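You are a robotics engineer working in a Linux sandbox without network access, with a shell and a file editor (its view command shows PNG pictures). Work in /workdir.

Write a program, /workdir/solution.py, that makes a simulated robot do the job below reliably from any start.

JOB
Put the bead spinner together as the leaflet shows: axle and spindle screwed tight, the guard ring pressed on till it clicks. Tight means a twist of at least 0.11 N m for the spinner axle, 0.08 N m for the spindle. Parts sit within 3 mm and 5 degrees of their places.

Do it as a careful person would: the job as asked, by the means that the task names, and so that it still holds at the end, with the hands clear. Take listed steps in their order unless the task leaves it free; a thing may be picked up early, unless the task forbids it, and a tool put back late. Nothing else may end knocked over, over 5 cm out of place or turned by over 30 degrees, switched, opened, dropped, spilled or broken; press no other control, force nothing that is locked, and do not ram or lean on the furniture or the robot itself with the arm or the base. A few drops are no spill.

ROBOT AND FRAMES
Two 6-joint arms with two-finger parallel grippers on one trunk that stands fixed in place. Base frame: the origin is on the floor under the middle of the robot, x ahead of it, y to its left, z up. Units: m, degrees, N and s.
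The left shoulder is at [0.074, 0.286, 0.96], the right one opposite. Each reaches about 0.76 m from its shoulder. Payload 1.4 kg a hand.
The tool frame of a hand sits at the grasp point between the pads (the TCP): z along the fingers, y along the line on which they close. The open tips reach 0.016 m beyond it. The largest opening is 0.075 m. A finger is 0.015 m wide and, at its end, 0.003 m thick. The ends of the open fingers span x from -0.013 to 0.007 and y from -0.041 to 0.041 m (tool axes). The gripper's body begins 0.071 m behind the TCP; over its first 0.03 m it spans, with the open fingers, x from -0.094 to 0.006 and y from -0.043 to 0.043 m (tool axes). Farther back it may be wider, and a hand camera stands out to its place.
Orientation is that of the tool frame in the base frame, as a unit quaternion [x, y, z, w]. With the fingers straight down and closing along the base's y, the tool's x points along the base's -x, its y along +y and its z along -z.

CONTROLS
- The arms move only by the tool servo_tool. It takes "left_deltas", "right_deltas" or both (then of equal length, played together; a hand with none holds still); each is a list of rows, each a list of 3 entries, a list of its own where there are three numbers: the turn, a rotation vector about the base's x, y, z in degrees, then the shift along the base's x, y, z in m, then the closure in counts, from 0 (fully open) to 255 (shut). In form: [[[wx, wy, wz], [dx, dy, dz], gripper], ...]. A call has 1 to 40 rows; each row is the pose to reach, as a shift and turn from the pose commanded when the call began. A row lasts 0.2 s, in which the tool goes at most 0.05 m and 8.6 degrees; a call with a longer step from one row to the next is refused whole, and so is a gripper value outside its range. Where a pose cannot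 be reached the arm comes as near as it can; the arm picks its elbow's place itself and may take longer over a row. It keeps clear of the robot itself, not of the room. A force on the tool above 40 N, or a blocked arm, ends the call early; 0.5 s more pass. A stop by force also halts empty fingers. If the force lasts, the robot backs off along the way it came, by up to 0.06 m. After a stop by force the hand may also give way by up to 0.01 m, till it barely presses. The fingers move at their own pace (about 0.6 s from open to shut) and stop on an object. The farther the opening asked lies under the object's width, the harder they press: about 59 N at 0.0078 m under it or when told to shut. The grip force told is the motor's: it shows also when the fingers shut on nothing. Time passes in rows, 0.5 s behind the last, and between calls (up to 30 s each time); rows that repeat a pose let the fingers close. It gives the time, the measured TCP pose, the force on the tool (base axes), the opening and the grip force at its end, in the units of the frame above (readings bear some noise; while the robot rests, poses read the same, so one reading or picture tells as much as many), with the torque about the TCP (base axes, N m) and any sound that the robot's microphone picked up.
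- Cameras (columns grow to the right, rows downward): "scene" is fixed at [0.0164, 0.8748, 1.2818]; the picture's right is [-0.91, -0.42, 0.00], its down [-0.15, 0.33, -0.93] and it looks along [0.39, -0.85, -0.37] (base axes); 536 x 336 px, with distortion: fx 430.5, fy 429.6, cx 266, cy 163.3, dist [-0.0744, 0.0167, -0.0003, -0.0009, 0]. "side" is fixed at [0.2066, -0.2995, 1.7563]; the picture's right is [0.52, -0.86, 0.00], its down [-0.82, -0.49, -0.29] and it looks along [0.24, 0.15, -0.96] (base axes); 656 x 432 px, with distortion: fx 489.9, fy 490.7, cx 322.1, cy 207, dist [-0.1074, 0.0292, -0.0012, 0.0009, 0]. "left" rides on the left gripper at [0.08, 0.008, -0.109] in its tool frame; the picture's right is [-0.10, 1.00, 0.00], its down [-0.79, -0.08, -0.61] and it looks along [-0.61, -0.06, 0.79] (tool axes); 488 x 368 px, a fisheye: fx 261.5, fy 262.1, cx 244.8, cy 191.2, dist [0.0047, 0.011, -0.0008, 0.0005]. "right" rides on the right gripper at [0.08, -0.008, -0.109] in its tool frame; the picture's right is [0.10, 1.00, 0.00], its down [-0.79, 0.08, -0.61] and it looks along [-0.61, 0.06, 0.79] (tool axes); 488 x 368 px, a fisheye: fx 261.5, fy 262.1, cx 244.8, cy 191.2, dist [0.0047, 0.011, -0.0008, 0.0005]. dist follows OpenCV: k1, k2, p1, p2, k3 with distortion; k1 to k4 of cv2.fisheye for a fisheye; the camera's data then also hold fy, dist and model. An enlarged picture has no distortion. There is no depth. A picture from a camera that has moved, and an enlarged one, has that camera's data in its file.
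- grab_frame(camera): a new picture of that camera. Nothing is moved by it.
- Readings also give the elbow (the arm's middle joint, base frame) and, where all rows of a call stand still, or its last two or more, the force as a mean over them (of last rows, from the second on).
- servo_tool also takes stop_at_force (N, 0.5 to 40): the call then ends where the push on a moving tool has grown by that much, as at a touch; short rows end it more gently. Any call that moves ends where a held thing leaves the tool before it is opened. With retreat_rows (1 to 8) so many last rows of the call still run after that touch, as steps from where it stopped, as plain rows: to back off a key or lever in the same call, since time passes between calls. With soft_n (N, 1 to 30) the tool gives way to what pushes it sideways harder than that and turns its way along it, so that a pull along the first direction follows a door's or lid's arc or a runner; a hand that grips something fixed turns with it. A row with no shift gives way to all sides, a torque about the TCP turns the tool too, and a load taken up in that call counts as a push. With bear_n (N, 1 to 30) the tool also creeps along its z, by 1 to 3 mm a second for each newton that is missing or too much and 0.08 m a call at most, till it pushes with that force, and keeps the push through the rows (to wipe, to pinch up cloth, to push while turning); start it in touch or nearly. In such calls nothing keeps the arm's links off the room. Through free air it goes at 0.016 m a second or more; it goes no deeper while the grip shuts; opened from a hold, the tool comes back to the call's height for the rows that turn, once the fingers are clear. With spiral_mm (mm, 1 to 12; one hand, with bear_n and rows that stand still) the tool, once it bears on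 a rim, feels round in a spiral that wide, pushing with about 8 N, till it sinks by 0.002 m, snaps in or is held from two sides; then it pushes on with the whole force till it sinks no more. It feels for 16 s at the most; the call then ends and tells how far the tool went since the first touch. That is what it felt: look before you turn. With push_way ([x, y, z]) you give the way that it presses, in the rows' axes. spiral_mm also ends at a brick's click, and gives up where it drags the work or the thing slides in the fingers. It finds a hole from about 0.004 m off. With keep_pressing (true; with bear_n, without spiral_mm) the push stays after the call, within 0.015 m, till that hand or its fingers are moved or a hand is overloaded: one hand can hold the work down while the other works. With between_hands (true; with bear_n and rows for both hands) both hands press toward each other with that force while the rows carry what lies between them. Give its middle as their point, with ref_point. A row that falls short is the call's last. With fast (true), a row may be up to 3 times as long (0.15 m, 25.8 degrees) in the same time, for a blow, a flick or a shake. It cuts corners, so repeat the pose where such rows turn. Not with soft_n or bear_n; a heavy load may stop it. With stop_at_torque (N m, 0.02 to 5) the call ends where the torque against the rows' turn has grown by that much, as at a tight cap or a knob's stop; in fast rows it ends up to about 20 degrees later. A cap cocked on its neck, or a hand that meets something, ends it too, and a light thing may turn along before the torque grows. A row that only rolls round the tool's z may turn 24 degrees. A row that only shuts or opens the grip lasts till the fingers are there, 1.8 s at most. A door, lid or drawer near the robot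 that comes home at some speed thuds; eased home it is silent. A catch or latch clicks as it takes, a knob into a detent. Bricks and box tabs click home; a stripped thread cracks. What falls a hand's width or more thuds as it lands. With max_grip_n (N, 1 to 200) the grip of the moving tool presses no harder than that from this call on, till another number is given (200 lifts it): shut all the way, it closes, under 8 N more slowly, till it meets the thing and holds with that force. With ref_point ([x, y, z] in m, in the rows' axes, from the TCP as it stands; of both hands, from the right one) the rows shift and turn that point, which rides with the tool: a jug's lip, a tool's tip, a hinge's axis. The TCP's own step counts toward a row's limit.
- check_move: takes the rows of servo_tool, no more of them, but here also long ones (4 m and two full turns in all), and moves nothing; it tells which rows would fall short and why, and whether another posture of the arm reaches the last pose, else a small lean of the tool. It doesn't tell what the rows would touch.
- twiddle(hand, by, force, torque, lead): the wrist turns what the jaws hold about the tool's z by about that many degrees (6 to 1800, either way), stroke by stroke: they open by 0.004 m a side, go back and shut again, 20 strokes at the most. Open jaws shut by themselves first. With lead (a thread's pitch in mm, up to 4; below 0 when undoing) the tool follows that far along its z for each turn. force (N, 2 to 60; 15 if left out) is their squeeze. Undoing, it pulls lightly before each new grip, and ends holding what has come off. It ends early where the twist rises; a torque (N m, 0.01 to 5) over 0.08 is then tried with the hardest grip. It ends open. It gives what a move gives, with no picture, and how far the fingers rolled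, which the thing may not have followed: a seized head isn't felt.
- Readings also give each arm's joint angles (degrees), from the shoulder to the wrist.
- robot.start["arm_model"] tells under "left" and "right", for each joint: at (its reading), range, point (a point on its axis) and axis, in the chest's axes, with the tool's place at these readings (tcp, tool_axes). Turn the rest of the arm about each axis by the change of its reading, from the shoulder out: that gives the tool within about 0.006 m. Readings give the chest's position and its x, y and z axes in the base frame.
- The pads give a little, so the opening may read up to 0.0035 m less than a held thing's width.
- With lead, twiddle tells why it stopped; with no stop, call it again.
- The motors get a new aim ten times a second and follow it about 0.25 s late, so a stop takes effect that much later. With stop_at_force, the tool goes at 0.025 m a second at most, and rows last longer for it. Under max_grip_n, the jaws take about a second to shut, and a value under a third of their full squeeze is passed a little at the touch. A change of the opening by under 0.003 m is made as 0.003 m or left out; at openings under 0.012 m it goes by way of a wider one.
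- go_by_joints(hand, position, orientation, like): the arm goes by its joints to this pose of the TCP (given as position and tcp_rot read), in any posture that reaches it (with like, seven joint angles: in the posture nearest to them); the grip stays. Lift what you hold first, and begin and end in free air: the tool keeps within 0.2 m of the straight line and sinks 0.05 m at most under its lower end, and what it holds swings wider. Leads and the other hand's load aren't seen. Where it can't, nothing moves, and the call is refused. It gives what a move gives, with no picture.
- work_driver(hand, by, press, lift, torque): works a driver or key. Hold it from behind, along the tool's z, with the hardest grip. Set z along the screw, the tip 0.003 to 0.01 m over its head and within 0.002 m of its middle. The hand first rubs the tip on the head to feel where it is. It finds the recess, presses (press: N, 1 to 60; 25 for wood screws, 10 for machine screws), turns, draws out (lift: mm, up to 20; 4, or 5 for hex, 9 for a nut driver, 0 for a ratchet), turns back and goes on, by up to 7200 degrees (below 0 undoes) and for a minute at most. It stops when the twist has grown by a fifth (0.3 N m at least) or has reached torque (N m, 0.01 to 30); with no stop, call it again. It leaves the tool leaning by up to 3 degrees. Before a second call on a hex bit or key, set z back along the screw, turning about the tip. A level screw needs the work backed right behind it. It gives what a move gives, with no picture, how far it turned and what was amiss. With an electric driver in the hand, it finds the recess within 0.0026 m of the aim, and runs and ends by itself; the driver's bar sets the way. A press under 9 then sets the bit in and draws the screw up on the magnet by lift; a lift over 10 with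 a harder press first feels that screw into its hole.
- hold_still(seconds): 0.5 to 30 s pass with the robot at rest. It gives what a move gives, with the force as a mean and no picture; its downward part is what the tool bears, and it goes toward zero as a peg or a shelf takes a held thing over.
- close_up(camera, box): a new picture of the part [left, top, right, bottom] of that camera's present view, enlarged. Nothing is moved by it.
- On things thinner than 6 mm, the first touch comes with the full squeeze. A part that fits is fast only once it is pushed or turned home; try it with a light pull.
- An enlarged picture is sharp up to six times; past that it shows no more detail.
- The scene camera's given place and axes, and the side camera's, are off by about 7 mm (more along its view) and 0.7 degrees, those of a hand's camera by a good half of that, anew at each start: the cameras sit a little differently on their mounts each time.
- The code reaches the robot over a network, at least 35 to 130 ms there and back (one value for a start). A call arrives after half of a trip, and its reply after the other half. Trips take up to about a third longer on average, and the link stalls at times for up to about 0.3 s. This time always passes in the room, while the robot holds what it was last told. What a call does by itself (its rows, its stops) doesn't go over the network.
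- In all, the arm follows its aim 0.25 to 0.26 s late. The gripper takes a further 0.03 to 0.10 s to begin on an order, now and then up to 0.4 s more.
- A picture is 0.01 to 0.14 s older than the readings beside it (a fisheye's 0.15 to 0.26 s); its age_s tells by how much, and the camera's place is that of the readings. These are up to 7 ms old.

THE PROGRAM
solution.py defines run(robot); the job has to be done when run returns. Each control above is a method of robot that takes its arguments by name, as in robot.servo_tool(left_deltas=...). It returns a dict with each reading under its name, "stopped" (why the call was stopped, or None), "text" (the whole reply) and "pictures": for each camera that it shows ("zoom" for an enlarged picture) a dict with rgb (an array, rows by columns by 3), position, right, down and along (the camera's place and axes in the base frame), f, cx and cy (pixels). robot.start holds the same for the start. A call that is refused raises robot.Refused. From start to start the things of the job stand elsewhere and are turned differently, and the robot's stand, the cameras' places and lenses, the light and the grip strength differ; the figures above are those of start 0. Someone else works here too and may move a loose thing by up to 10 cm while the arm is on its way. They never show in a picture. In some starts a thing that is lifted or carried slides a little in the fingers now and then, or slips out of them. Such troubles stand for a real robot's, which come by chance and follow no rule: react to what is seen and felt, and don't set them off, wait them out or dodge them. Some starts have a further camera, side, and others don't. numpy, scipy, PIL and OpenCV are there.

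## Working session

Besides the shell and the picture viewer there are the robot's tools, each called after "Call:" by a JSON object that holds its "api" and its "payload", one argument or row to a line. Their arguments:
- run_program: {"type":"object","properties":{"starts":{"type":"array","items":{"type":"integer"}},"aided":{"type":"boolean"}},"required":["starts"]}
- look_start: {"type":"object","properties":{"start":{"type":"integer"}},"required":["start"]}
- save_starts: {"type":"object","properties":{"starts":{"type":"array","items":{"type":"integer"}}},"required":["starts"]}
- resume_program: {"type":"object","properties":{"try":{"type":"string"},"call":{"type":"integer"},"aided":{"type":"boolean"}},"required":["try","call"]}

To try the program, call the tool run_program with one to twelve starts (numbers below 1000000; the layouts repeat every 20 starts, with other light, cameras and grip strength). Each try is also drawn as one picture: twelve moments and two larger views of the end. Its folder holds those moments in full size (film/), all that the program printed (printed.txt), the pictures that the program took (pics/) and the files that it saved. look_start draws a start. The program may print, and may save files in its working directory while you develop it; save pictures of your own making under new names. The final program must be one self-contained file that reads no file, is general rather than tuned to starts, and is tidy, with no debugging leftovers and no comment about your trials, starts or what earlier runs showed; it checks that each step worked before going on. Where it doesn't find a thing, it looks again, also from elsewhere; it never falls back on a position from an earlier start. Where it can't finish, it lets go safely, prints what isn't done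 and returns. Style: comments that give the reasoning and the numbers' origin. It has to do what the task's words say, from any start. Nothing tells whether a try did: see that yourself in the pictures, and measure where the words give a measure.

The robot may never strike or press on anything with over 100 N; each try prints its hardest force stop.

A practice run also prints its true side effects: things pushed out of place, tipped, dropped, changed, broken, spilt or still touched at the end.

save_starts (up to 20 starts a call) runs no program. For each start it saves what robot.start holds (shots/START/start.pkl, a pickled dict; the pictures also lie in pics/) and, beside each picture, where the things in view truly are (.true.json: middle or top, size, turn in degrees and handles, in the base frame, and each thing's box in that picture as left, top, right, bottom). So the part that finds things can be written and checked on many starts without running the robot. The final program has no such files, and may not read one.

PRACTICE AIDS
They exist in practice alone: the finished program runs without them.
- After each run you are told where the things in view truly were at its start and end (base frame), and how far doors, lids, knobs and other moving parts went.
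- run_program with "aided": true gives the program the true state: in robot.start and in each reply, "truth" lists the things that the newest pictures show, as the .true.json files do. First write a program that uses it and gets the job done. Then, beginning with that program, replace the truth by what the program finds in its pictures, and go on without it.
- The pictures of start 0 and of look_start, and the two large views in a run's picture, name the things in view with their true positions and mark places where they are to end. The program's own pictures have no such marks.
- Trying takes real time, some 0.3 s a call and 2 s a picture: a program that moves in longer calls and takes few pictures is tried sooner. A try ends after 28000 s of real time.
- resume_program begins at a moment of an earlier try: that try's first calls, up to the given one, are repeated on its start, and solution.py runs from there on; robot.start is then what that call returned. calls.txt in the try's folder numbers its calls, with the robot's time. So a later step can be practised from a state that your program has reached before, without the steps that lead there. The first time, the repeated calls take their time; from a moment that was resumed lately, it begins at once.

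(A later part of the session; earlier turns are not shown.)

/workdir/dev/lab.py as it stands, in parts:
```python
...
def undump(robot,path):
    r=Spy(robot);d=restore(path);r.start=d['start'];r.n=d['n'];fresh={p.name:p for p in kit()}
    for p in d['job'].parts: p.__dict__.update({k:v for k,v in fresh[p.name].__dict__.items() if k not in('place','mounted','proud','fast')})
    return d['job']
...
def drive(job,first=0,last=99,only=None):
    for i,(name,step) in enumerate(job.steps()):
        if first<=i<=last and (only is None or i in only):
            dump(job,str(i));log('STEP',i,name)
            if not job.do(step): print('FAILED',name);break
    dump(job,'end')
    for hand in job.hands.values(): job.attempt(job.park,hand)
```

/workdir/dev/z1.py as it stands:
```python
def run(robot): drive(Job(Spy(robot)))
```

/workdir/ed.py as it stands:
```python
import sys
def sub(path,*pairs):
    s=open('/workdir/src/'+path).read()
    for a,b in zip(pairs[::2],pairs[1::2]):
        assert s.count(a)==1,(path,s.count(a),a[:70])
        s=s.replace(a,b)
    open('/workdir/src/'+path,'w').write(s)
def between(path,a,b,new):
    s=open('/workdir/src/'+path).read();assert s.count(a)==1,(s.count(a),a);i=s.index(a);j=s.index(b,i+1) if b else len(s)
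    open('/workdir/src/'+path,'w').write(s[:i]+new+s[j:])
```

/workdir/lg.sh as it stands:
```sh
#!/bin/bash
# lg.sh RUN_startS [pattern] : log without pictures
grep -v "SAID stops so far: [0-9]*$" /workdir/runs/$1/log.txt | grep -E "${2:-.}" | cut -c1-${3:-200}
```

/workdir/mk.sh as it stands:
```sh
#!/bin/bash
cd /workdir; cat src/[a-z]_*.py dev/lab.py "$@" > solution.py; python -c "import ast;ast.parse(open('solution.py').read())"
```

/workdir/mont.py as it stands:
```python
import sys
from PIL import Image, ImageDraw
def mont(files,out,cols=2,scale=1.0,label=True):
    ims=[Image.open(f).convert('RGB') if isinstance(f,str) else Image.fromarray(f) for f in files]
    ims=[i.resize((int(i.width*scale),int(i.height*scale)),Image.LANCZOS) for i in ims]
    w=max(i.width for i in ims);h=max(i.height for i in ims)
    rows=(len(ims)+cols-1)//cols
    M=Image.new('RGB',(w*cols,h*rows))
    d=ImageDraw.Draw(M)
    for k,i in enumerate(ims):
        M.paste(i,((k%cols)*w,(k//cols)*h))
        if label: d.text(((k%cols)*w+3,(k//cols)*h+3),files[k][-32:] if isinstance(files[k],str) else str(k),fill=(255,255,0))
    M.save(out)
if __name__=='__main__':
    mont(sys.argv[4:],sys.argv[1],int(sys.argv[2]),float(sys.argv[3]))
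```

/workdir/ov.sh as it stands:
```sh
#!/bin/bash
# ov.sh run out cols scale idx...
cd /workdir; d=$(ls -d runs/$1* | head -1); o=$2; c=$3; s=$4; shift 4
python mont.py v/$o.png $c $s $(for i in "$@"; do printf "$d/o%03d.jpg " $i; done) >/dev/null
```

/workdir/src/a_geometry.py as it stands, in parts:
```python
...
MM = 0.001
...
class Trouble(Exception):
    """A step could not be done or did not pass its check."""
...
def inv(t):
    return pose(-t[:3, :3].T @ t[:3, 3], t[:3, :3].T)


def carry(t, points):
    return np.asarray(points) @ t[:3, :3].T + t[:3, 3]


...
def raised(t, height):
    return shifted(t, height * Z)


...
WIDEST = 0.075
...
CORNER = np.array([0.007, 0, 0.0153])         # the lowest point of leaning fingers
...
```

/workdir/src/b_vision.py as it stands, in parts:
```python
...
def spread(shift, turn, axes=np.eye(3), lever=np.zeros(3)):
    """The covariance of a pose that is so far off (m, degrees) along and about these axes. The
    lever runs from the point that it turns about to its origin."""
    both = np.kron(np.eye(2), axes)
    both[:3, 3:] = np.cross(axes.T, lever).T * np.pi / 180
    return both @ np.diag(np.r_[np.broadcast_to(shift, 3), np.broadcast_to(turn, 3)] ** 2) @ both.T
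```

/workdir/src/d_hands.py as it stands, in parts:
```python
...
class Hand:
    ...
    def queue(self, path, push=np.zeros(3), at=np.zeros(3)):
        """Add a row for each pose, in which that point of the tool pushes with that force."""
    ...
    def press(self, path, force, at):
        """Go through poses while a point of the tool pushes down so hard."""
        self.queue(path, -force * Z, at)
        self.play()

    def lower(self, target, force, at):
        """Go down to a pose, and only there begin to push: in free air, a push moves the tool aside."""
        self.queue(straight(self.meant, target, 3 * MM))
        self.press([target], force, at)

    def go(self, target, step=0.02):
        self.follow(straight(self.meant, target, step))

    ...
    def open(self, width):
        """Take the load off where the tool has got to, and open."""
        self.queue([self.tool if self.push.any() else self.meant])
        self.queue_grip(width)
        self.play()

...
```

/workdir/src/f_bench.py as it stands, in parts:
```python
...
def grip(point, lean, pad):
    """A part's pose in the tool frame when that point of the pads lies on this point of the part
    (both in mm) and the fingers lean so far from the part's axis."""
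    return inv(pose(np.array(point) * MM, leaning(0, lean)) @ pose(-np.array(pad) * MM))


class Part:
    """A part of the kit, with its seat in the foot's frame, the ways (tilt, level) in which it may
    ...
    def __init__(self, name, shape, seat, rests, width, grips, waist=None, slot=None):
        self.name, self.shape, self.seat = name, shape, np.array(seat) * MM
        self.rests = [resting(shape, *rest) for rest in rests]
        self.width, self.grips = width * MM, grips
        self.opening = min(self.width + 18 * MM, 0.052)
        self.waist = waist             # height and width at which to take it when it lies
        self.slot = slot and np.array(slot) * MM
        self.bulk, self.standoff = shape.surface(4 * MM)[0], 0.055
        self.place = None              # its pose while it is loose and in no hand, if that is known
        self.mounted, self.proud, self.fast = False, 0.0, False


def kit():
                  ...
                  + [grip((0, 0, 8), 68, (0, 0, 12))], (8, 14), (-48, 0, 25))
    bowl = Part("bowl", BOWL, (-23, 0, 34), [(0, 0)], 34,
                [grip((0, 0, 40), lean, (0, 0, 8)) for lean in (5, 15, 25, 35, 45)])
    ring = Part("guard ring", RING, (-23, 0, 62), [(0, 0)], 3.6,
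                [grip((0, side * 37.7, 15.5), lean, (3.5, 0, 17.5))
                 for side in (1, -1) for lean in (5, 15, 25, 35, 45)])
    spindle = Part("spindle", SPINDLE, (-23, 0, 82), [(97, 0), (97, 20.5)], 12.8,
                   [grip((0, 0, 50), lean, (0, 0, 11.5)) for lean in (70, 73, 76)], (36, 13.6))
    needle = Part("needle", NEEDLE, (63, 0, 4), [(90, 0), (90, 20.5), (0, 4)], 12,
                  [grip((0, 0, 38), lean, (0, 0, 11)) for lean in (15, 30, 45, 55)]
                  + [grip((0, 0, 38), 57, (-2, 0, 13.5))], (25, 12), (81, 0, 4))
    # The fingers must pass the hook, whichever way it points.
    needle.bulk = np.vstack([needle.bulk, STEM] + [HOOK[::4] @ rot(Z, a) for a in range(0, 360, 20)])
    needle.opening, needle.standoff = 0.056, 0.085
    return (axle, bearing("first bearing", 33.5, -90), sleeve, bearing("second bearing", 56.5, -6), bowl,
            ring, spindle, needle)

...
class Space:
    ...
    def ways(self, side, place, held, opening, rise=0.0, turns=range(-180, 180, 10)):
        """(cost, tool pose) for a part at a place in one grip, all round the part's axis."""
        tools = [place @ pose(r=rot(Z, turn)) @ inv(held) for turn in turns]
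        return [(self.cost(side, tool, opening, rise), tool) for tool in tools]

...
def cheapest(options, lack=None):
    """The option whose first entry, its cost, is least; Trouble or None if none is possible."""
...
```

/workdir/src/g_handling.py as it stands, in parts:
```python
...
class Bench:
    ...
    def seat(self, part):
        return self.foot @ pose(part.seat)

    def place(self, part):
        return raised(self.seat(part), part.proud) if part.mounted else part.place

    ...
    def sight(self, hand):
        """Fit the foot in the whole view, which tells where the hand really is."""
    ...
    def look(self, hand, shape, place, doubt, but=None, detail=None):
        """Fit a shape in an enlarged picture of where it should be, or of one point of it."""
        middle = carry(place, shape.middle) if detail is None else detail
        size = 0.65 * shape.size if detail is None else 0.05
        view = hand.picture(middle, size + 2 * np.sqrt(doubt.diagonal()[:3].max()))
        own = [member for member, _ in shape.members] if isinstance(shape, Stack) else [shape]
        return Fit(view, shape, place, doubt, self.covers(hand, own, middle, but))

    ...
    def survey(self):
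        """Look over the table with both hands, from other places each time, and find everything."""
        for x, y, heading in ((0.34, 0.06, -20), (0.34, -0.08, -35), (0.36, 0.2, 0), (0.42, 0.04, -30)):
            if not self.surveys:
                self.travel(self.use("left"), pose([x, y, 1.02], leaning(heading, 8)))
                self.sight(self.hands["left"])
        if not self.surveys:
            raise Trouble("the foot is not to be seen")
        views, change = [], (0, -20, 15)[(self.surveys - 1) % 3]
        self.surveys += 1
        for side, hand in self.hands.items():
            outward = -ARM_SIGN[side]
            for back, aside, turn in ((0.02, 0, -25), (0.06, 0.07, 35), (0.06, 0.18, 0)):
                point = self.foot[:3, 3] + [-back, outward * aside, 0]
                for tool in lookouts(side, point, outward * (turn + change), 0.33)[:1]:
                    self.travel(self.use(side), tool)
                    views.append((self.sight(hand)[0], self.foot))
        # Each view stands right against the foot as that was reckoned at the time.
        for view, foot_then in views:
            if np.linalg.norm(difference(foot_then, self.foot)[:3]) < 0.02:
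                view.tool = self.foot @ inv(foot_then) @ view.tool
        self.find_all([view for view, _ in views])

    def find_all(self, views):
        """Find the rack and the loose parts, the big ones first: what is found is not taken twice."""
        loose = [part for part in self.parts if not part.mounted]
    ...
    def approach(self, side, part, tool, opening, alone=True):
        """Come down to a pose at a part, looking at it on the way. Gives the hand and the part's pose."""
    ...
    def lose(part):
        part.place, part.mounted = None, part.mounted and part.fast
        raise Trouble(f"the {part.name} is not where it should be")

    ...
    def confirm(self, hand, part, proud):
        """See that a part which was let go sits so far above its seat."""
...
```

```bash
cd /workdir; python - <<'E'
from ed import *
between('h_job.py','''        # The bowl rocks on its bearings''','    def screw_on_spindle','''        # Both fingertips press on the flange, as near to the middle as the collar lets them.
        grips = [grip((OFFSET, 0, LEVEL + 6), lean, CORNER / MM) for lean in range(0, 40, 5)]
        space = self.space(ring, push=16)
        _, side, tool = cheapest([(cost, side, tool) for side in self.hands for held in grips for cost, tool
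                                  in space.ways(side, self.place(ring), held, WIDEST, ring.standoff)],
                                 "no arm has room over the guard ring")
        hand, _ = self.approach(side, ring, tool, WIDEST)
        touch = raised(hand.meant, -6 * MM)
        hand.lower(touch, 2, CORNER)
        try:
            for force in range(4, 33, 2):
                hand.press([touch], force, CORNER)
                if "snap" in hand.reply["text"]:
                    break
        finally:
            ring.fast = "snap" in hand.reply["text"]
        hand.queue([touch])
        hand.go(raised(touch, ring.standoff))
        if not ring.fast:
            raise Trouble("the guard ring did not click")
        self.confirm(hand, ring, 0.0)

''')
E
cat > dev/z2.py <<'E'

OFFSET,LEVEL=22,11
def run(robot):
    job=undump(robot,'/workdir/runs/035_start%d/job_7.pkl'%(10 if abs(robot.start['t']-541)<5 else 3))
    drive(job,7,9)
E
./mk.sh dev/z2.py
```

```text
(no output)
```

Call:
{"api": "resume_program", "payload": {
  "try": "035_start10",
  "call": 306,
  "aided": true
}}

```text
start 10: the program ran to its end; ended at 2575 s after 593 calls; force stops 0; side effects: none; picture: runs/039_start10/film.png
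truly, at the start (base frame, m): spinner foot middle [0.464, -0.097, 0.75], turned -87.0 degrees; ball bearing middle [0.388, -0.274, 0.768], turned 91.0 degrees; ball bearing middle [0.304, -0.276, 0.768], turned 91.0 degrees; spacer sleeve middle [0.346, -0.275, 0.773], turned 91.0 degrees; spinner bowl middle [0.459, 0.086, 0.77], turned 88.0 degrees; beading needle middle [0.476, -0.275, 0.796], turned 111.0 degrees; spinner axle middle [0.335, -0.083, 0.753], turned -11.0 degrees; guard ring middle [0.331, 0.064, 0.752], turned -84.0 degrees; spindle middle [0.296, -0.159, 0.75], turned -178.0 degrees; peg block middle [0.394, -0.274, 0.755], turned -89.0 degrees; brake cheek middle [0.358, -0.465, 0.774], turned -93.0 degrees; plain cheek middle [0.428, -0.465, 0.771], turned -86.0 degrees; coil bridge middle [0.503, -0.425, 0.779], turned 3.0 degrees; leaflet middle [0.64, -0.075, 0.873], turned -90.0 degrees; brake cheek middle [0.358, -0.545, 0.774], turned -87.0 degrees; plain cheek middle [0.428, -0.545, 0.771], turned -94.0 degrees
truly, at the end (base frame, m): spinner foot middle [0.46, -0.098, 0.75], turned -95.0 degrees; ball bearing middle [0.462, -0.075, 0.8], turned -7.0 degrees; ball bearing middle [0.462, -0.075, 0.778], turned -167.0 degrees; spacer sleeve middle [0.462, -0.075, 0.789], turned 58.0 degrees; spinner bowl middle [0.462, -0.075, 0.803], turned -72.0 degrees; beading needle middle [0.476, -0.275, 0.796], turned 111.0 degrees; spinner axle middle [0.462, -0.075, 0.779], turned 166.0 degrees; guard ring middle [0.462, -0.075, 0.814], turned 87.0 degrees; spindle middle [0.462, -0.075, 0.858], turned 7.0 degrees; brake cheek middle [0.358, -0.465, 0.774], turned -93.0 degrees; brake cheek middle [0.358, -0.545, 0.774], turned -87.0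 degrees; plain cheek middle [0.428, -0.465, 0.771], turned -86.0 degrees; peg block middle [0.394, -0.274, 0.755], turned -89.0 degrees; plain cheek middle [0.428, -0.545, 0.771], turned -94.0 degrees; coil bridge middle [0.503, -0.425, 0.779], turned 3.0 degrees; seed bead dish middle [0.333, -0.67, 0.753], turned 90.0 degrees
Trouble: the spindle does not sit as it should
Trouble: the spindle does not sit as it should
Trouble: the spindle does not sit as it should
Trouble: the spindle does not sit as it should
Trouble: the spindle does not sit as it should
Trouble: the spindle does not sit as it should
FAILED screw the spindle on
```

```bash
cd /workdir; ./lg.sh 039_start10 | cut -c1-150 | head -72
```

```text
 306  541.6 DUMP 7
 306  541.6 STEP 7 press the guard ring on
 310  551.1   o000 r RING 0.88/326 s0.4 [-0.8  0.3  0.6  0.1  0.3  0. ]
 312  552.8   o001 r RING 0.89/340 s0.6 [ 0.2 -0.5 -0.5  0.   0.4 -0. ]
 314  555.8 AT guard ring right hd 39 lean 25 room 70 miss [ 0.5 -0.1  0.4]
 315  558.2 shut right 0.0038
 317  560.6   o002 r RING 0.93/279 s2.2 [ 2.6  2.   2.7  1.   0.9 -1. ]
 319  564.0   o003 r sight 0.97/101 s0.7 [ 0.1 -0.1 -0.   0.1 -0.1 -0. ]
 320  564.0   o004 r RING 0.97/289 s0.3 [-0.1 -0.1  0.2  0.1 -0.1  0.1]
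 322  565.4   o005 r BOWL 0.94/196 s2.0 [-0.1 -0.5 -0.7 -0.1  0.9 -0. ]
 323  565.4   o006 r RING 0.99/288 s0.0 [-0.  0.  0.  0.  0.  0.]
 328  570.2   o007 r BOWL 0.83/188 s0.8 [-0.5  0.5  0.2 -0.1 -0.1  0. ]
 333  576.4 press 1.5 short [-0.3  0.5 -0.4]
 336  579.9   o008 r sight 0.97/91 s0.8 [-0.   0.1  0.  -0.  -0.   0.1]
 337  579.9   o009 r RING 0.93/369 s0.8 [ 1.2  0.4 -0.3 -0.2  0.4  0. ]
 337  579.9 CONFIRMED guard ring T:d ring [0.461, -0.077] y-129 t0 z0.803 T:r foot [0.458, -0.099] y-94 t0 z0.74
 341  587.5   o010 r RING 0.92/407 s1.0 [-1.8 -0.7  0.2  0.5  0.8  0. ]
 343  589.4   o011 r RING 0.93/442 s1.5 [ 1.2 -1.3 -1.1  0.5  0.9  0. ]
 344  591.5 AT guard ring right hd -73 lean 10 room 20 miss [-0.9  0.7 -0.1]
 345  593.2 press 2 short [ 0.3 -1.1 -0.6]
 346  594.1 press 4 short [ 0.1 -1.2 -1. ]
 347  595.1 press 6 short [-0.  -1.6 -1.8]
 348  596.1 press 8 short [-0.4 -2.4 -2.7]
 349  597.0 press 10 short [-0.3 -2.7 -3.4]
 350  598.0 press 12 short [-0.4 -2.5 -4. ]
 351  599.0 press 14 short [-0.4 -2.8 -4.8]
 352  600.0 press 16 short [-0.3 -3.3 -5.3]
 353  601.0 SAID heard: snap
 353  601.0 press 18 short [-1.  -3.3 -6.9]
 355  603.8   o012 r sight 0.77/103 s1.1 [-0.1  0.   0.  -0.   0.2 -0.2]
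 356  603.8   o013 r RING 0.92/464 s1.0 [ 0.3 -0.6  0.3  0.7  0.3  0. ]
 356  603.8 CONFIRMED guard ring T:d ring [0.46, -0.077] y-129 t0 z0.802 T:r foot [0.458, -0.099] y-94 t0 z0.74
 356  603.8 DUMP 8
 356  603.8 STEP 8 screw the spindle on
 358  608.3 INSPECTED spindle [ 313.4 -186.7  749.8] 119 96 T:pindle [0.316, -0.183] y177 t97 z0.732
 363  618.4   o014 r SPINDLE 0.99/166 s1.3 [-1.7  2.1 -2.6  0.7  0.4  0.1]
 365  620.0   o015 r SPINDLE 0.88/183 s0.4 [ 0.4 -0.1 -0.1 -0.3 -0.2  0.2]
 369  624.9 AT spindle right hd 119 lean 21 room 47 miss [ 1.   0.5 -0.6]
 370  626.8 shut right 0.0119
 372  629.2   o016 r SPINDLE 0.92/118 s1.1 [ 0.   0.7 -2.9  2.1  1.2 -0.2]
 375  636.2   o017 r SPINDLE 0.96/122 s1.0 [-1.3 -0.  -0.2 -0.   1.   0. ]
 379  640.7   o018 r RING 0.93/162 s1.7 [ 2.7 -0.3 -0.9  0.5  0.1 -0. ]
 380  640.7   o019 r SPINDLE 0.96/122 s0.1 [ 0.1  0.   0.   0.  -0.  -0. ]
 382  642.7   o020 r RING 0.91/241 s1.3 [-1.  -0.1  0.4 -0.1  0.3  0. ]
 384  645.7 press 1.5 short [-0.1  0.5  0.2]
 388  649.4   o021 r SPINDLE 0.98/130 s1.3 [ 2.4 -0.1  0.5  0.3 -0.  -0. ]
 388  649.4 CONFIRMED spindle T:pindle [0.46, -0.077] y164 t0 z0.828 T:r foot [0.458, -0.099] y-94 t0 z0.74
 392  659.6   o022 r SPINDLE 0.86/156 s1.0 [-0.6 -1.   0.8  0.9  0.   0. ]
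 394  661.2   o023 r SPINDLE 0.83/187 s0.9 [ 0.2  1.6 -0.5  0.6 -0.   0. ]
 398  666.1 AT spindle right hd 89 lean 20 room 29 miss [ 0.6 -0.5  1.6]
 428  907.4   o024 r SPINDLE 0.83/182 s2.2 [-0.4  0.5  0.9  1.6 -0.6  0. ]
 428  907.4 CONFIRMED spindle T:pindle [0.46, -0.077] y87 t1 z0.822 T:r foot [0.458, -0.1] y-94 t0 z0.74
 432  917.8   o025 r RING 0.94/229 s1.1 [ 2.5  0.2 -1.1 -0.3 -0.9  0. ]
 434  919.4   o026 r RING 0.93/236 s0.8 [ 0.  -0.1 -0.1 -0.  -0.8  0. ]
 435  921.4 AT guard ring right hd 56 lean 54 room 54 miss [ 0.4  0.2 -0.8]
 441  931.2   o027 l SPINDLE 0.89/138 s3.0 [ 7.1  2.3  4.5 -0.1 -2.3  0. ]
 446  935.7   o028 l SPINDLE 0.77/172 s1.7 [ 0.7 -3.4 -0.4  1.  -0.8  0. ]
 448  938.7 AT spindle left hd -49 lean 61 room 63 miss [-0.   0.  -0.5]
 449  940.2 shut right 0.0029
 453  944.4 twist 4 0.03 T:r axle [0.46, -0.077] y167 t0 z0.752 T:r foot [0.458, -0.1] y-94 t0 z0.74
 454  945.8 shut left 0.0117
 455  946.8 twist 1 0.09 T:pindle [0.462, -0.077] y80 t2 z0.822 T:r bowl [0.461, -0.076] y-15 t2 z0.772
 456  947.7 twist 1 0.16 T:pindle [0.462, -0.077] y76 t2 z0.822 T:r bowl [0.461, -0.076] y-16 t2 z0.772
 459  950.9 twist 4 0.1 T:pindle [0.462, -0.077] y76 t2 z0.822 T:r bowl [0.461, -0.076] y-16 t2 z0.772
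 460  951.9 twist 1 0.16 T:pindle [0.462, -0.077] y73 t2 z0.822 T:r bowl [0.461, -0.076] y-16 t2 z0.772
 463  955.1 twist 4 0.12 T:pindle [0.462, -0.077] y73 t2 z0.822 T:r bowl [0.461, -0.076] y-16 t2 z0.772
 464  956.1 twist 1 0.11 T:pindle [0.462, -0.077] y72 t2 z0.822 T:r bowl [0.461, -0.076] y-16 t2 z0.772
 465  957.0 twist 1 0.18 T:pindle [0.463, -0.077] y69 t2 z0.822 T:r bowl [0.461, -0.076] y-16 t2 z0.772
 468  960.2 twist 4 0.15 T:pindle [0.463, -0.077] y69 t2 z0.822 T:r bowl [0.461, -0.076] y-16 t2 z0.772
 476  969.7 twist 4 0.03 T:r axle [0.46, -0.077] y167 t0 z0.752 T:r foot [0.459, -0.099] y-94 t0 z0.74
 477  971.1 shut left 0.0115
 478  972.0 twist 1 0.15 T:pindle [0.463, -0.077] y63 t2 z0.822 T:r bowl [0.461, -0.076] y-16 t2 z0.772
```

```bash
cd /workdir; ./lg.sh 039_start10 | cut -c1-150 | sed -n 73,104p; ./ov.sh 039_start10 a 4 0.75 18 20 24 27 28 29 30 31
```

```text
 481  975.2 twist 4 0.12 T:pindle [0.463, -0.077] y63 t2 z0.822 T:r bowl [0.461, -0.076] y-16 t2 z0.772
 482  976.2 twist 1 0.21 T:pindle [0.463, -0.078] y61 t3 z0.822 T:r bowl [0.461, -0.076] y-18 t3 z0.771
 485  979.4 twist 4 0.2 T:pindle [0.463, -0.078] y61 t3 z0.822 T:r bowl [0.461, -0.076] y-18 t3 z0.771
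 493  987.4   o029 l SPINDLE 0.86/155 s4.7 [ 7.6 -0.1  4.3 -0.8 -1.6  0. ]
 493  987.4 TROUBLE the spindle does not sit as it should [('screw_on_spindle', 1782), ('new', 1971), ('confirm', 1598)]
 499 1002.5   o030 r SPINDLE 0.93/135 s2.4 [-0.5  3.5 -3.7  1.9  0.2  0. ]
 501 1004.1   o031 r SPINDLE 0.95/168 s2.2 [-0.4  1.8 -0.4  2.   0.3 -0. ]
 503 1007.1 AT spindle right hd 89 lean 20 room 29 miss [ 1.  -0.3  0. ]
 533 1248.6   o032 r SPINDLE 0.84/149 s2.0 [-0.8  2.7 -0.2  1.   0.3  0. ]
 533 1248.6 CONFIRMED spindle T:pindle [0.46, -0.076] y-20 t0 z0.822 T:r foot [0.459, -0.099] y-94 t0 z0.74
 537 1259.5   o033 r RING 0.94/231 s0.7 [ 2.2  1.  -1.2 -0.5 -0.1  0. ]
 539 1261.2   o034 r RING 0.95/235 s0.3 [-0.3  0.8  0.1 -0.2 -0.1  0. ]
 540 1263.2 AT guard ring right hd 56 lean 54 room 54 miss [ 0.  -0.2 -1.3]
 546 1272.5   o035 l SPINDLE 0.88/142 s2.7 [ 7.8  3.5  4.6 -0.  -1.7  0. ]
 551 1277.0   o036 l SPINDLE 0.89/166 s2.0 [-0.5 -3.4 -0.7 -0.  -1.4  0. ]
 553 1280.0 AT spindle left hd -49 lean 61 room 63 miss [-0.8  0.8 -1. ]
 554 1282.2 shut right 0.0032
 558 1286.4 twist 4 0.0 T:r axle [0.46, -0.076] y167 t0 z0.752 T:r foot [0.459, -0.099] y-94 t0 z0.74
 559 1287.8 shut left 0.0117
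 560 1288.7 twist 1 0.2 T:pindle [0.463, -0.076] y-25 t2 z0.822 T:r bowl [0.461, -0.075] y-104 t2 z0.772
 563 1291.9 twist 4 0.16 T:pindle [0.463, -0.076] y-25 t2 z0.822 T:r bowl [0.461, -0.075] y-104 t2 z0.772
 571 1300.1   o037 l SPINDLE 0.91/167 s5.4 [ 8.7  1.9  4.4 -1.1 -1.6 -0. ]
 571 1300.1 TROUBLE the spindle does not sit as it should [('screw_on_spindle', 1782), ('new', 1971), ('confirm', 1598)]
 577 1315.0   o038 r SPINDLE 0.92/130 s2.5 [-0.4  4.7 -4.5  1.7  0.4  0. ]
 579 1316.6   o039 r SPINDLE 0.94/155 s1.9 [-0.5  1.7 -0.1  1.8  0.4  0. ]
 581 1319.5 AT spindle right hd 89 lean 20 room 29 miss [-0.7 -0.5 -1.1]
 611 1560.4   o040 r SPINDLE 0.83/182 s2.6 [-1.1  2.4  1.7  1.7  0.1  0. ]
 611 1560.4 CONFIRMED spindle T:pindle [0.46, -0.075] y-100 t0 z0.822 T:r foot [0.459, -0.099] y-94 t0 z0.74
 615 1571.2   o041 r RING 0.93/232 s0.8 [ 2.   1.8 -1.1 -0.5 -0.1 -0. ]
 617 1572.8   o042 r RING 0.96/239 s0.3 [-0.5  0.4  0.  -0.2 -0.1  0. ]
 618 1574.9 AT guard ring right hd 56 lean 54 room 54 miss [ 0.  -0.8  0.3]
 625 1585.2   o043 l SPINDLE 0.92/143 s2.8 [ 8.1  4.   4.8 -0.1 -1.7  0. ]
```

View /workdir/v/a.png

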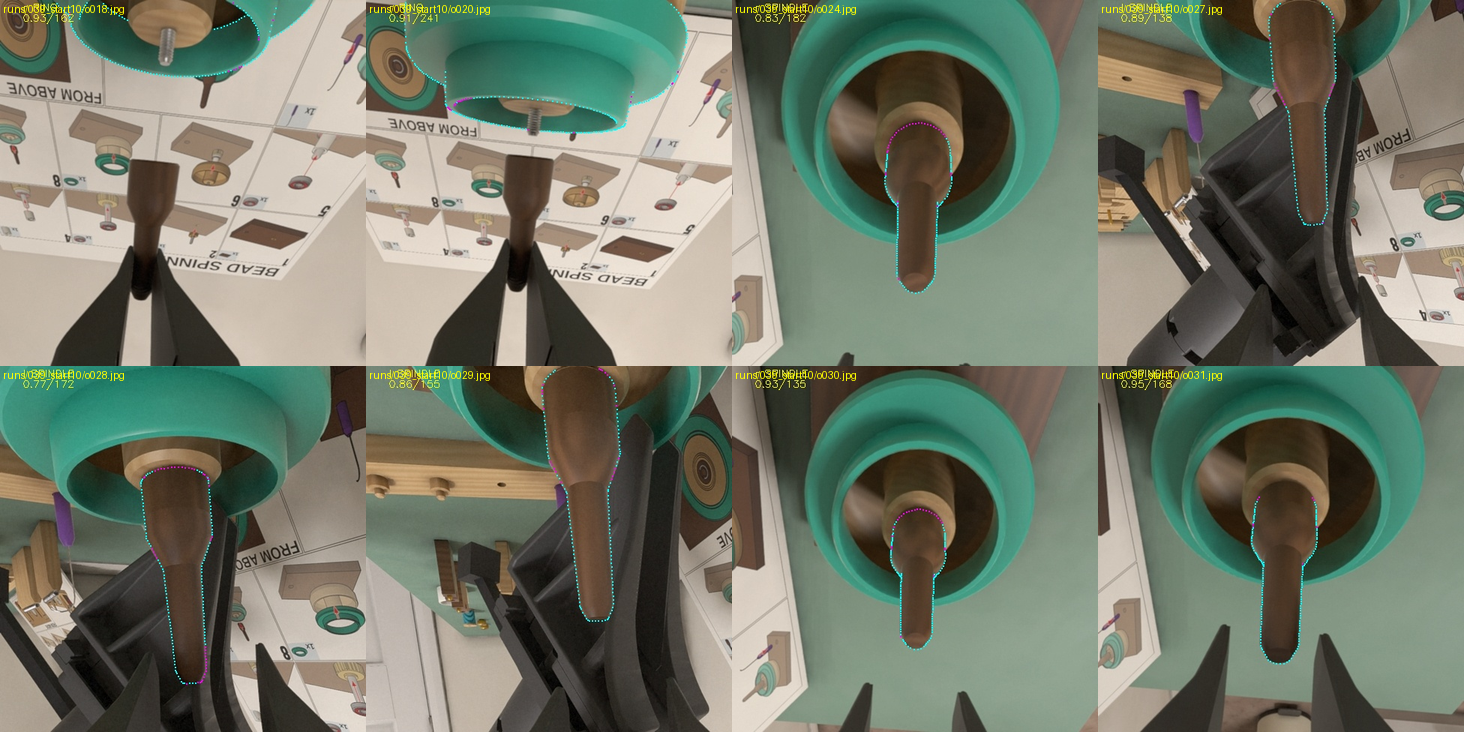

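```bash
cd /workdir; python - <<'E'
from ed import *
sub('h_job.py','grip((OFFSET, 0, LEVEL + 6), lean','grip((22, 0, 11 + 6), lean')
sub('g_handling.py','''        self.sight(hand)
        place = self.place(part)
        fit = self.look(hand, part.shape, place, spread([2 * MM, 2 * MM, 2.5 * MM], [0.8, 0.8, 0.01]), part)
        if fit.support < 0.25:
            self.lose(part)
        if np.linalg.norm(carry(fit.pose, part.bulk) - carry(place, part.bulk), axis=1).max() > 4.5 * MM:
            if part.fast:
                part.proud = max(0.0, (fit.pose - self.seat(part))[2, 3])
''','''        limit = 4.5 * MM if self.sight(hand)[1] else 9 * MM
        place = self.place(part)
        if part.base:
            # The bowl rocks on its bearings, and with it all that it carries.
            base = self.place(part.base)
            fit = self.look(hand, part.base.shape, base, spread(limit, [2, 2, 0.01]), part.base)
            if fit.support > 0.5:
                place, limit = fit.pose @ inv(base) @ place, 4.5 * MM
        fit = self.look(hand, part.shape, place, spread(limit / 2, [0.8, 0.8, 0.01]), part)
        if fit.support < 0.25:
            self.lose(part)
        if np.linalg.norm(carry(fit.pose, part.bulk) - carry(place, part.bulk), axis=1).max() > limit:
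            if part.fast:
                part.proud = max(0.0, proud + (fit.pose - place)[2, 3])
''')
sub('f_bench.py','''        self.mounted, self.proud, self.fast = False, 0.0, False
''','''        self.mounted, self.proud, self.fast = False, 0.0, False
        self.base = None               # the part to measure its place from, if not the foot
''','''    needle = Part("needle"''','''    spindle.base = ring
    needle = Part("needle"''')
s=open('dev/lab.py').read()
s=s.replace("if k not in('place','mounted','proud','fast')})","if k not in('place','mounted','proud','fast','base')});p.base=fresh[p.name].base and d['job'].ring")
open('dev/lab.py','w').write(s)
E
./mk.sh dev/z1.py
```

```text
(no output)
```

Call:
{"api": "run_program", "payload": {
  "starts": [17,0,7,12,6],
  "aided": true
}}

```text
start 17: the program ran to its end; ended at 94 s after 35 calls; force stops 0; side effects: none; picture: runs/040_start17/film.png
truly, at the start (base frame, m): spinner foot middle [0.554, -0.022, 0.75], turned -91.0 degrees; ball bearing middle [0.512, -0.18, 0.768], turned 90.0 degrees; ball bearing middle [0.428, -0.18, 0.768], turned 90.0 degrees; spacer sleeve middle [0.47, -0.18, 0.773], turned 90.0 degrees; spinner bowl middle [0.583, 0.138, 0.77], turned 93.0 degrees; beading needle middle [0.599, -0.182, 0.796], turned 110.0 degrees; spinner axle middle [0.488, -0.278, 0.753], turned 70.0 degrees; guard ring middle [0.413, 0.055, 0.752], turned 11.0 degrees; spindle middle [0.498, 0.22, 0.75], turned 101.0 degrees; peg block middle [0.518, -0.18, 0.755], turned -90.0 degrees; brake cheek middle [0.458, -0.415, 0.774], turned -93.0 degrees; plain cheek middle [0.528, -0.415, 0.771], turned -86.0 degrees; coil bridge middle [0.603, -0.375, 0.779], turned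 3.0 degrees; brake cheek middle [0.458, -0.495, 0.774], turned -87.0 degrees; plain cheek middle [0.528, -0.495, 0.771], turned -94.0 degrees; coil bridge middle [0.603, -0.485, 0.779], turned -3.0 degrees
truly, at the end (base frame, m): spinner foot middle [0.554, -0.022, 0.75], turned -91.0 degrees; ball bearing middle [0.512, -0.18, 0.768], turned 90.0 degrees; ball bearing middle [0.428, -0.18, 0.768], turned 90.0 degrees; spacer sleeve middle [0.47, -0.18, 0.773], turned 90.0 degrees; spinner bowl middle [0.583, 0.138, 0.77], turned 93.0 degrees; beading needle middle [0.599, -0.182, 0.796], turned 110.0 degrees; spinner axle middle [0.488, -0.278, 0.753], turned 70.0 degrees; guard ring middle [0.413, 0.055, 0.752], turned 11.0 degrees; spindle middle [0.498, 0.22, 0.75], turned 101.0 degrees; brake cheek middle [0.458, -0.415, 0.774], turned -93.0 degrees; brake cheek middle [0.458, -0.495, 0.774], turned -87.0 degrees; plain cheek middle [0.528, -0.415, 0.771], turned -86.0 degrees; seed bead dish middle [0.433, -0.62, 0.753], turned 90.0 degrees; plain cheek middle [0.528, -0.495, 0.771], turned -94.0 degrees; coil bridge middle [0.603, -0.375, 0.779], turned 3.0 degrees; coil bridge middle [0.603, -0.485, 0.779], turned -3.0 degrees
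Trouble: no arm has room at the axle
Trouble: no arm has room at the axle
Trouble: no arm has room at the axle
Trouble: no arm has room at the axle
Trouble: no arm has room at the axle
Trouble: no arm has room at the axle
FAILED screw the axle in

start 0: the program ran to its end; ended at 92 s after 35 calls; force stops 0; side effects: none; picture: runs/040_start0/film.png
truly, at the start (base frame, m): spinner foot middle [0.55, -0.082, 0.75], turned -90.0 degrees; ball bearing middle [0.482, -0.247, 0.768], turned 85.0 degrees; ball bearing middle [0.398, -0.24, 0.768], turned 85.0 degrees; spacer sleeve middle [0.44, -0.244, 0.773], turned 85.0 degrees; spinner bowl middle [0.546, 0.103, 0.77], turned 86.0 degrees; beading needle middle [0.569, -0.257, 0.796], turned 105.0 degrees; spinner axle middle [0.556, -0.364, 0.753], turned 120.0 degrees; guard ring middle [0.397, 0.102, 0.752], turned 81.0 degrees; spindle middle [0.393, -0.148, 0.75], turned 144.0 degrees; brake cheek middle [0.458, -0.545, 0.774], turned -87.0 degrees; seed bead dish middle [0.433, -0.67, 0.753], turned 90.0 degrees; brake cheek middle [0.458, -0.465, 0.774], turned -93.0 degrees; plain cheek middle [0.528, -0.545, 0.771], turned -94.0 degrees; plain cheek middle [0.528, -0.465, 0.771], turned -86.0 degrees; warp spool middle [0.433, -0.87, 0.758], turned 90.0 degrees; coil bridge middle [0.603, -0.535, 0.779], turned -3.0 degrees
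truly, at the end (base frame, m): spinner foot middle [0.55, -0.082, 0.75], turned -90.0 degrees; ball bearing middle [0.482, -0.247, 0.768], turned 85.0 degrees; ball bearing middle [0.398, -0.24, 0.768], turned 85.0 degrees; spacer sleeve middle [0.44, -0.244, 0.773], turned 85.0 degrees; spinner bowl middle [0.546, 0.103, 0.77], turned 86.0 degrees; beading needle middle [0.569, -0.257, 0.796], turned 105.0 degrees; spinner axle middle [0.556, -0.364, 0.753], turned 120.0 degrees; guard ring middle [0.397, 0.102, 0.752], turned 81.0 degrees; spindle middle [0.393, -0.148, 0.75], turned 144.0 degrees; brake cheek middle [0.458, -0.465, 0.774], turned -93.0 degrees; brake cheek middle [0.458, -0.545, 0.774], turned -87.0 degrees; plain cheek middle [0.528, -0.465, 0.771], turned -86.0 degrees; plain cheek middle [0.528, -0.545, 0.771], turned -94.0 degrees; peg block middle [0.488, -0.248, 0.755], turned -95.0 degrees; seed bead dish middle [0.433, -0.67, 0.753], turned 90.0 degrees; coil bridge middle [0.603, -0.425, 0.779], turned 3.0 degrees
Trouble: no arm has room at the axle
Trouble: no arm has room at the axle
Trouble: no arm has room at the axle
Trouble: no arm has room at the axle
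Trouble: no arm has room at the axle
Trouble: no arm has room at the axle
FAILED screw the axle in

start 7: the program ran to its end; ended at 670 s after 418 calls; force stops 0; side effects: sp spindle is still touched; picture: runs/040_start7/film.png
truly, at the start (base frame, m): spinner foot middle [0.512, 0.093, 0.75], turned 95.0 degrees; ball bearing middle [0.437, -0.064, 0.768], turned 84.0 degrees; ball bearing middle [0.354, -0.054, 0.768], turned 84.0 degrees; spacer sleeve middle [0.395, -0.059, 0.773], turned 84.0 degrees; spinner bowl middle [0.518, 0.249, 0.77], turned 91.0 degrees; beading needle middle [0.524, -0.076, 0.796], turned 104.0 degrees; spinner axle middle [0.373, -0.147, 0.753], turned 137.0 degrees; guard ring middle [0.372, 0.268, 0.752], turned -113.0 degrees; spindle middle [0.365, 0.063, 0.75], turned 177.0 degrees; brake cheek middle [0.408, -0.395, 0.774], turned -87.0 degrees; seed bead dish middle [0.383, -0.52, 0.753], turned 90.0 degrees; brake cheek middle [0.408, -0.315, 0.774], turned -93.0 degrees; plain cheek middle [0.478, -0.395, 0.771], turned -94.0 degrees; plain cheek middle [0.478, -0.315, 0.771], turned -86.0 degrees; peg block middle [0.443, -0.064, 0.755], turned -96.0 degrees; coil bridge middle [0.553, -0.385, 0.779], turned -3.0 degrees
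truly, at the end (base frame, m): spinner foot middle [0.501, 0.087, 0.75], turned 90.0 degrees; ball bearing middle [0.501, 0.063, 0.801], turned 64.0 degrees; ball bearing middle [0.501, 0.064, 0.778], turned 102.0 degrees; spacer sleeve middle [0.501, 0.064, 0.789], turned 20.0 degrees; spinner bowl middle [0.168, -0.382, 0.911], turned 19.0 degrees; beading needle middle [0.538, -0.138, 0.753], turned 44.0 degrees; spinner axle middle [0.501, 0.064, 0.779], turned -153.0 degrees; guard ring middle [0.176, -0.387, 0.917], turned -163.0 degrees; spindle middle [0.21, -0.407, 0.948], turned 81.0 degrees; brake cheek middle [0.408, -0.395, 0.774], turned -87.0 degrees; brake cheek middle [0.408, -0.315, 0.774], turned -93.0 degrees; seed bead dish middle [0.383, -0.52, 0.753], turned 90.0 degrees; plain cheek middle [0.478, -0.395, 0.771], turned -94.0 degrees; plain cheek middle [0.478, -0.315, 0.771], turned -86.0 degrees; coil bridge middle [0.553, -0.385, 0.779], turned -3.0 degrees; warp spool middle [0.383, -0.72, 0.758], turned 90.0 degrees
Trouble: the spindle does not sit as it should
Trouble: the place for the spindle is not to be seen
Trouble: no place to lay it down
Trouble: the place for the spindle is not to be seen
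Trouble: the place for the spindle is not to be seen
Trouble: no place to lay it down
Trouble: the place for the spindle is not to be seen
Trouble: the place for the spindle is not to be seen
Trouble: no place to lay it down
FAILED screw the spindle on

start 12: the program ran to its end; ended at 95 s after 35 calls; force stops 0; side effects: none; picture: runs/040_start12/film.png
truly, at the start (base frame, m): spinner foot middle [0.568, 0.029, 0.75], turned -93.0 degrees; ball bearing middle [0.514, -0.125, 0.768], turned 90.0 degrees; ball bearing middle [0.43, -0.124, 0.768], turned 90.0 degrees; spacer sleeve middle [0.472, -0.125, 0.773], turned 90.0 degrees; spinner bowl middle [0.461, 0.235, 0.77], turned -180.0 degrees; beading needle middle [0.601, -0.128, 0.796], turned 110.0 degrees; spinner axle middle [0.48, -0.21, 0.753], turned 72.0 degrees; guard ring middle [0.423, 0.091, 0.752], turned -77.0 degrees; spindle middle [0.413, -0.042, 0.75], turned -162.0 degrees; peg block middle [0.52, -0.125, 0.755], turned -90.0 degrees; brake cheek middle [0.458, -0.365, 0.774], turned -93.0 degrees; plain cheek middle [0.528, -0.365, 0.771], turned -86.0 degrees; brake cheek middle [0.458, -0.445, 0.774], turned -87.0 degrees; coil bridge middle [0.603, -0.325, 0.779], turned 3.0 degrees; plain cheek middle [0.528, -0.445, 0.771], turned -94.0 degrees
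truly, at the end (base frame, m): spinner foot middle [0.568, 0.029, 0.75], turned -93.0 degrees; ball bearing middle [0.514, -0.125, 0.768], turned 90.0 degrees; ball bearing middle [0.43, -0.124, 0.768], turned 90.0 degrees; spacer sleeve middle [0.472, -0.125, 0.773], turned 90.0 degrees; spinner bowl middle [0.461, 0.235, 0.77], turned -180.0 degrees; beading needle middle [0.601, -0.128, 0.796], turned 110.0 degrees; spinner axle middle [0.48, -0.21, 0.753], turned 72.0 degrees; guard ring middle [0.423, 0.091, 0.752], turned -77.0 degrees; spindle middle [0.413, -0.042, 0.75], turned -162.0 degrees; brake cheek middle [0.458, -0.445, 0.774], turned -87.0 degrees; brake cheek middle [0.458, -0.365, 0.774], turned -93.0 degrees; seed bead dish middle [0.433, -0.57, 0.753], turned 90.0 degrees; plain cheek middle [0.528, -0.445, 0.771], turned -94.0 degrees; plain cheek middle [0.528, -0.365, 0.771], turned -86.0 degrees; coil bridge middle [0.603, -0.435, 0.779], turned -3.0 degrees; coil bridge middle [0.603, -0.325, 0.779], turned 3.0 degrees
Trouble: no arm has room at the axle
Trouble: no arm has room at the axle
Trouble: no arm has room at the axle
Trouble: no arm has room at the axle
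Trouble: no arm has room at the axle
Trouble: no arm has room at the axle
FAILED screw the axle in

start 6: the program ran to its end; ended at 147 s after 49 calls; force stops 0; side effects: none; picture: runs/040_start6/film.png
truly, at the start (base frame, m): spinner foot middle [0.404, -0.105, 0.75], turned -87.0 degrees; ball bearing middle [0.363, -0.273, 0.768], turned 89.0 degrees; ball bearing middle [0.279, -0.271, 0.768], turned 89.0 degrees; spacer sleeve middle [0.321, -0.272, 0.773], turned 89.0 degrees; spinner bowl middle [0.357, 0.07, 0.77], turned 99.0 degrees; beading needle middle [0.45, -0.276, 0.796], turned 109.0 degrees; spinner axle middle [0.283, -0.22, 0.75], turned 40.0 degrees; guard ring middle [0.268, -0.085, 0.752], turned 91.0 degrees; spindle middle [0.418, -0.387, 0.75], turned -169.0 degrees; peg block middle [0.369, -0.273, 0.755], turned -91.0 degrees; brake cheek middle [0.308, -0.515, 0.774], turned -93.0 degrees; plain cheek middle [0.378, -0.515, 0.771], turned -86.0 degrees; coil bridge middle [0.453, -0.475, 0.779], turned 3.0 degrees; brake cheek middle [0.308, -0.595, 0.774], turned -87.0 degrees; leaflet middle [0.598, -0.137, 0.873], turned -89.0 degrees; plain cheek middle [0.378, -0.595, 0.771], turned -94.0 degrees
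truly, at the end (base frame, m): spinner foot middle [0.404, -0.105, 0.75], turned -87.0 degrees; ball bearing middle [0.363, -0.273, 0.768], turned 89.0 degrees; ball bearing middle [0.279, -0.271, 0.768], turned 89.0 degrees; spacer sleeve middle [0.321, -0.272, 0.773], turned 89.0 degrees; spinner bowl middle [0.357, 0.07, 0.77], turned 99.0 degrees; beading needle middle [0.45, -0.276, 0.796], turned 109.0 degrees; spinner axle middle [0.283, -0.22, 0.75], turned 40.0 degrees; guard ring middle [0.268, -0.085, 0.752], turned 91.0 degrees; spindle middle [0.418, -0.387, 0.75], turned -169.0 degrees; brake cheek middle [0.308, -0.515, 0.774], turned -93.0 degrees; plain cheek middle [0.378, -0.515, 0.771], turned -86.0 degrees; brake cheek middle [0.308, -0.595, 0.774], turned -87.0 degrees; peg block middle [0.369, -0.273, 0.755], turned -91.0 degrees; coil bridge middle [0.453, -0.475, 0.779], turned 3.0 degrees; plain cheek middle [0.378, -0.595, 0.771], turned -94.0 degrees; coil bridge middle [0.453, -0.585, 0.779], turned -3.0 degrees
Trouble: the axle is not where it should be
Trouble: no arm has room at the axle
Trouble: no arm has room at the axle
Trouble: no arm has room at the axle
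Trouble: no arm has room at the axle
Trouble: no arm has room at the axle
FAILED screw the axle in
```

```bash
cd /workdir && ls && wc -l src/*.py && cat lg.sh ov.sh mk.sh
```

```text
dev
ed.py
lg.sh
mk.sh
mont.py
ov.sh
pics
runs
shots
show.py
solution.py
src
src_old1
st_bowl.pkl
st_bowlhover.pkl
st_collar.pkl
st_holding.pkl
st_hover.pkl
st_hover22.pkl
st_hover29.pkl
st_hover45.pkl
st_in.pkl
st_on22.pkl
st_on29.pkl
st_on45.pkl
st_open.pkl
st_pinched.pkl
st_prepress.pkl
st_pressed.pkl
st_ring.pkl
st_seated.pkl
st_sgrip.pkl
st_shover.pkl
st_speck0.pkl
st_stack.pkl
st_t0.pkl
st_t1.pkl
st_t2.pkl
start0
tr.py
v
  172 src/a_geometry.py
  374 src/b_vision.py
   51 src/c_parts.py
  316 src/d_hands.py
  156 src/e_finding.py
  152 src/f_bench.py
  385 src/g_handling.py
  302 src/h_job.py
 1908 total
#!/bin/bash
# lg.sh RUN_startS [pattern] : log without pictures
grep -v "SAID stops so far: [0-9]*$" /workdir/runs/$1/log.txt | grep -E "${2:-.}" | cut -c1-${3:-200}
#!/bin/bash
# ov.sh run out cols scale idx...
cd /workdir; d=$(ls -d runs/$1* | head -1); o=$2; c=$3; s=$4; shift 4
python mont.py v/$o.png $c $s $(for i in "$@"; do printf "$d/o%03d.jpg " $i; done) >/dev/null
#!/bin/bash
cd /workdir; cat src/[a-z]_*.py dev/lab.py "$@" > solution.py; python -c "import ast;ast.parse(open('solution.py').read())"
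```

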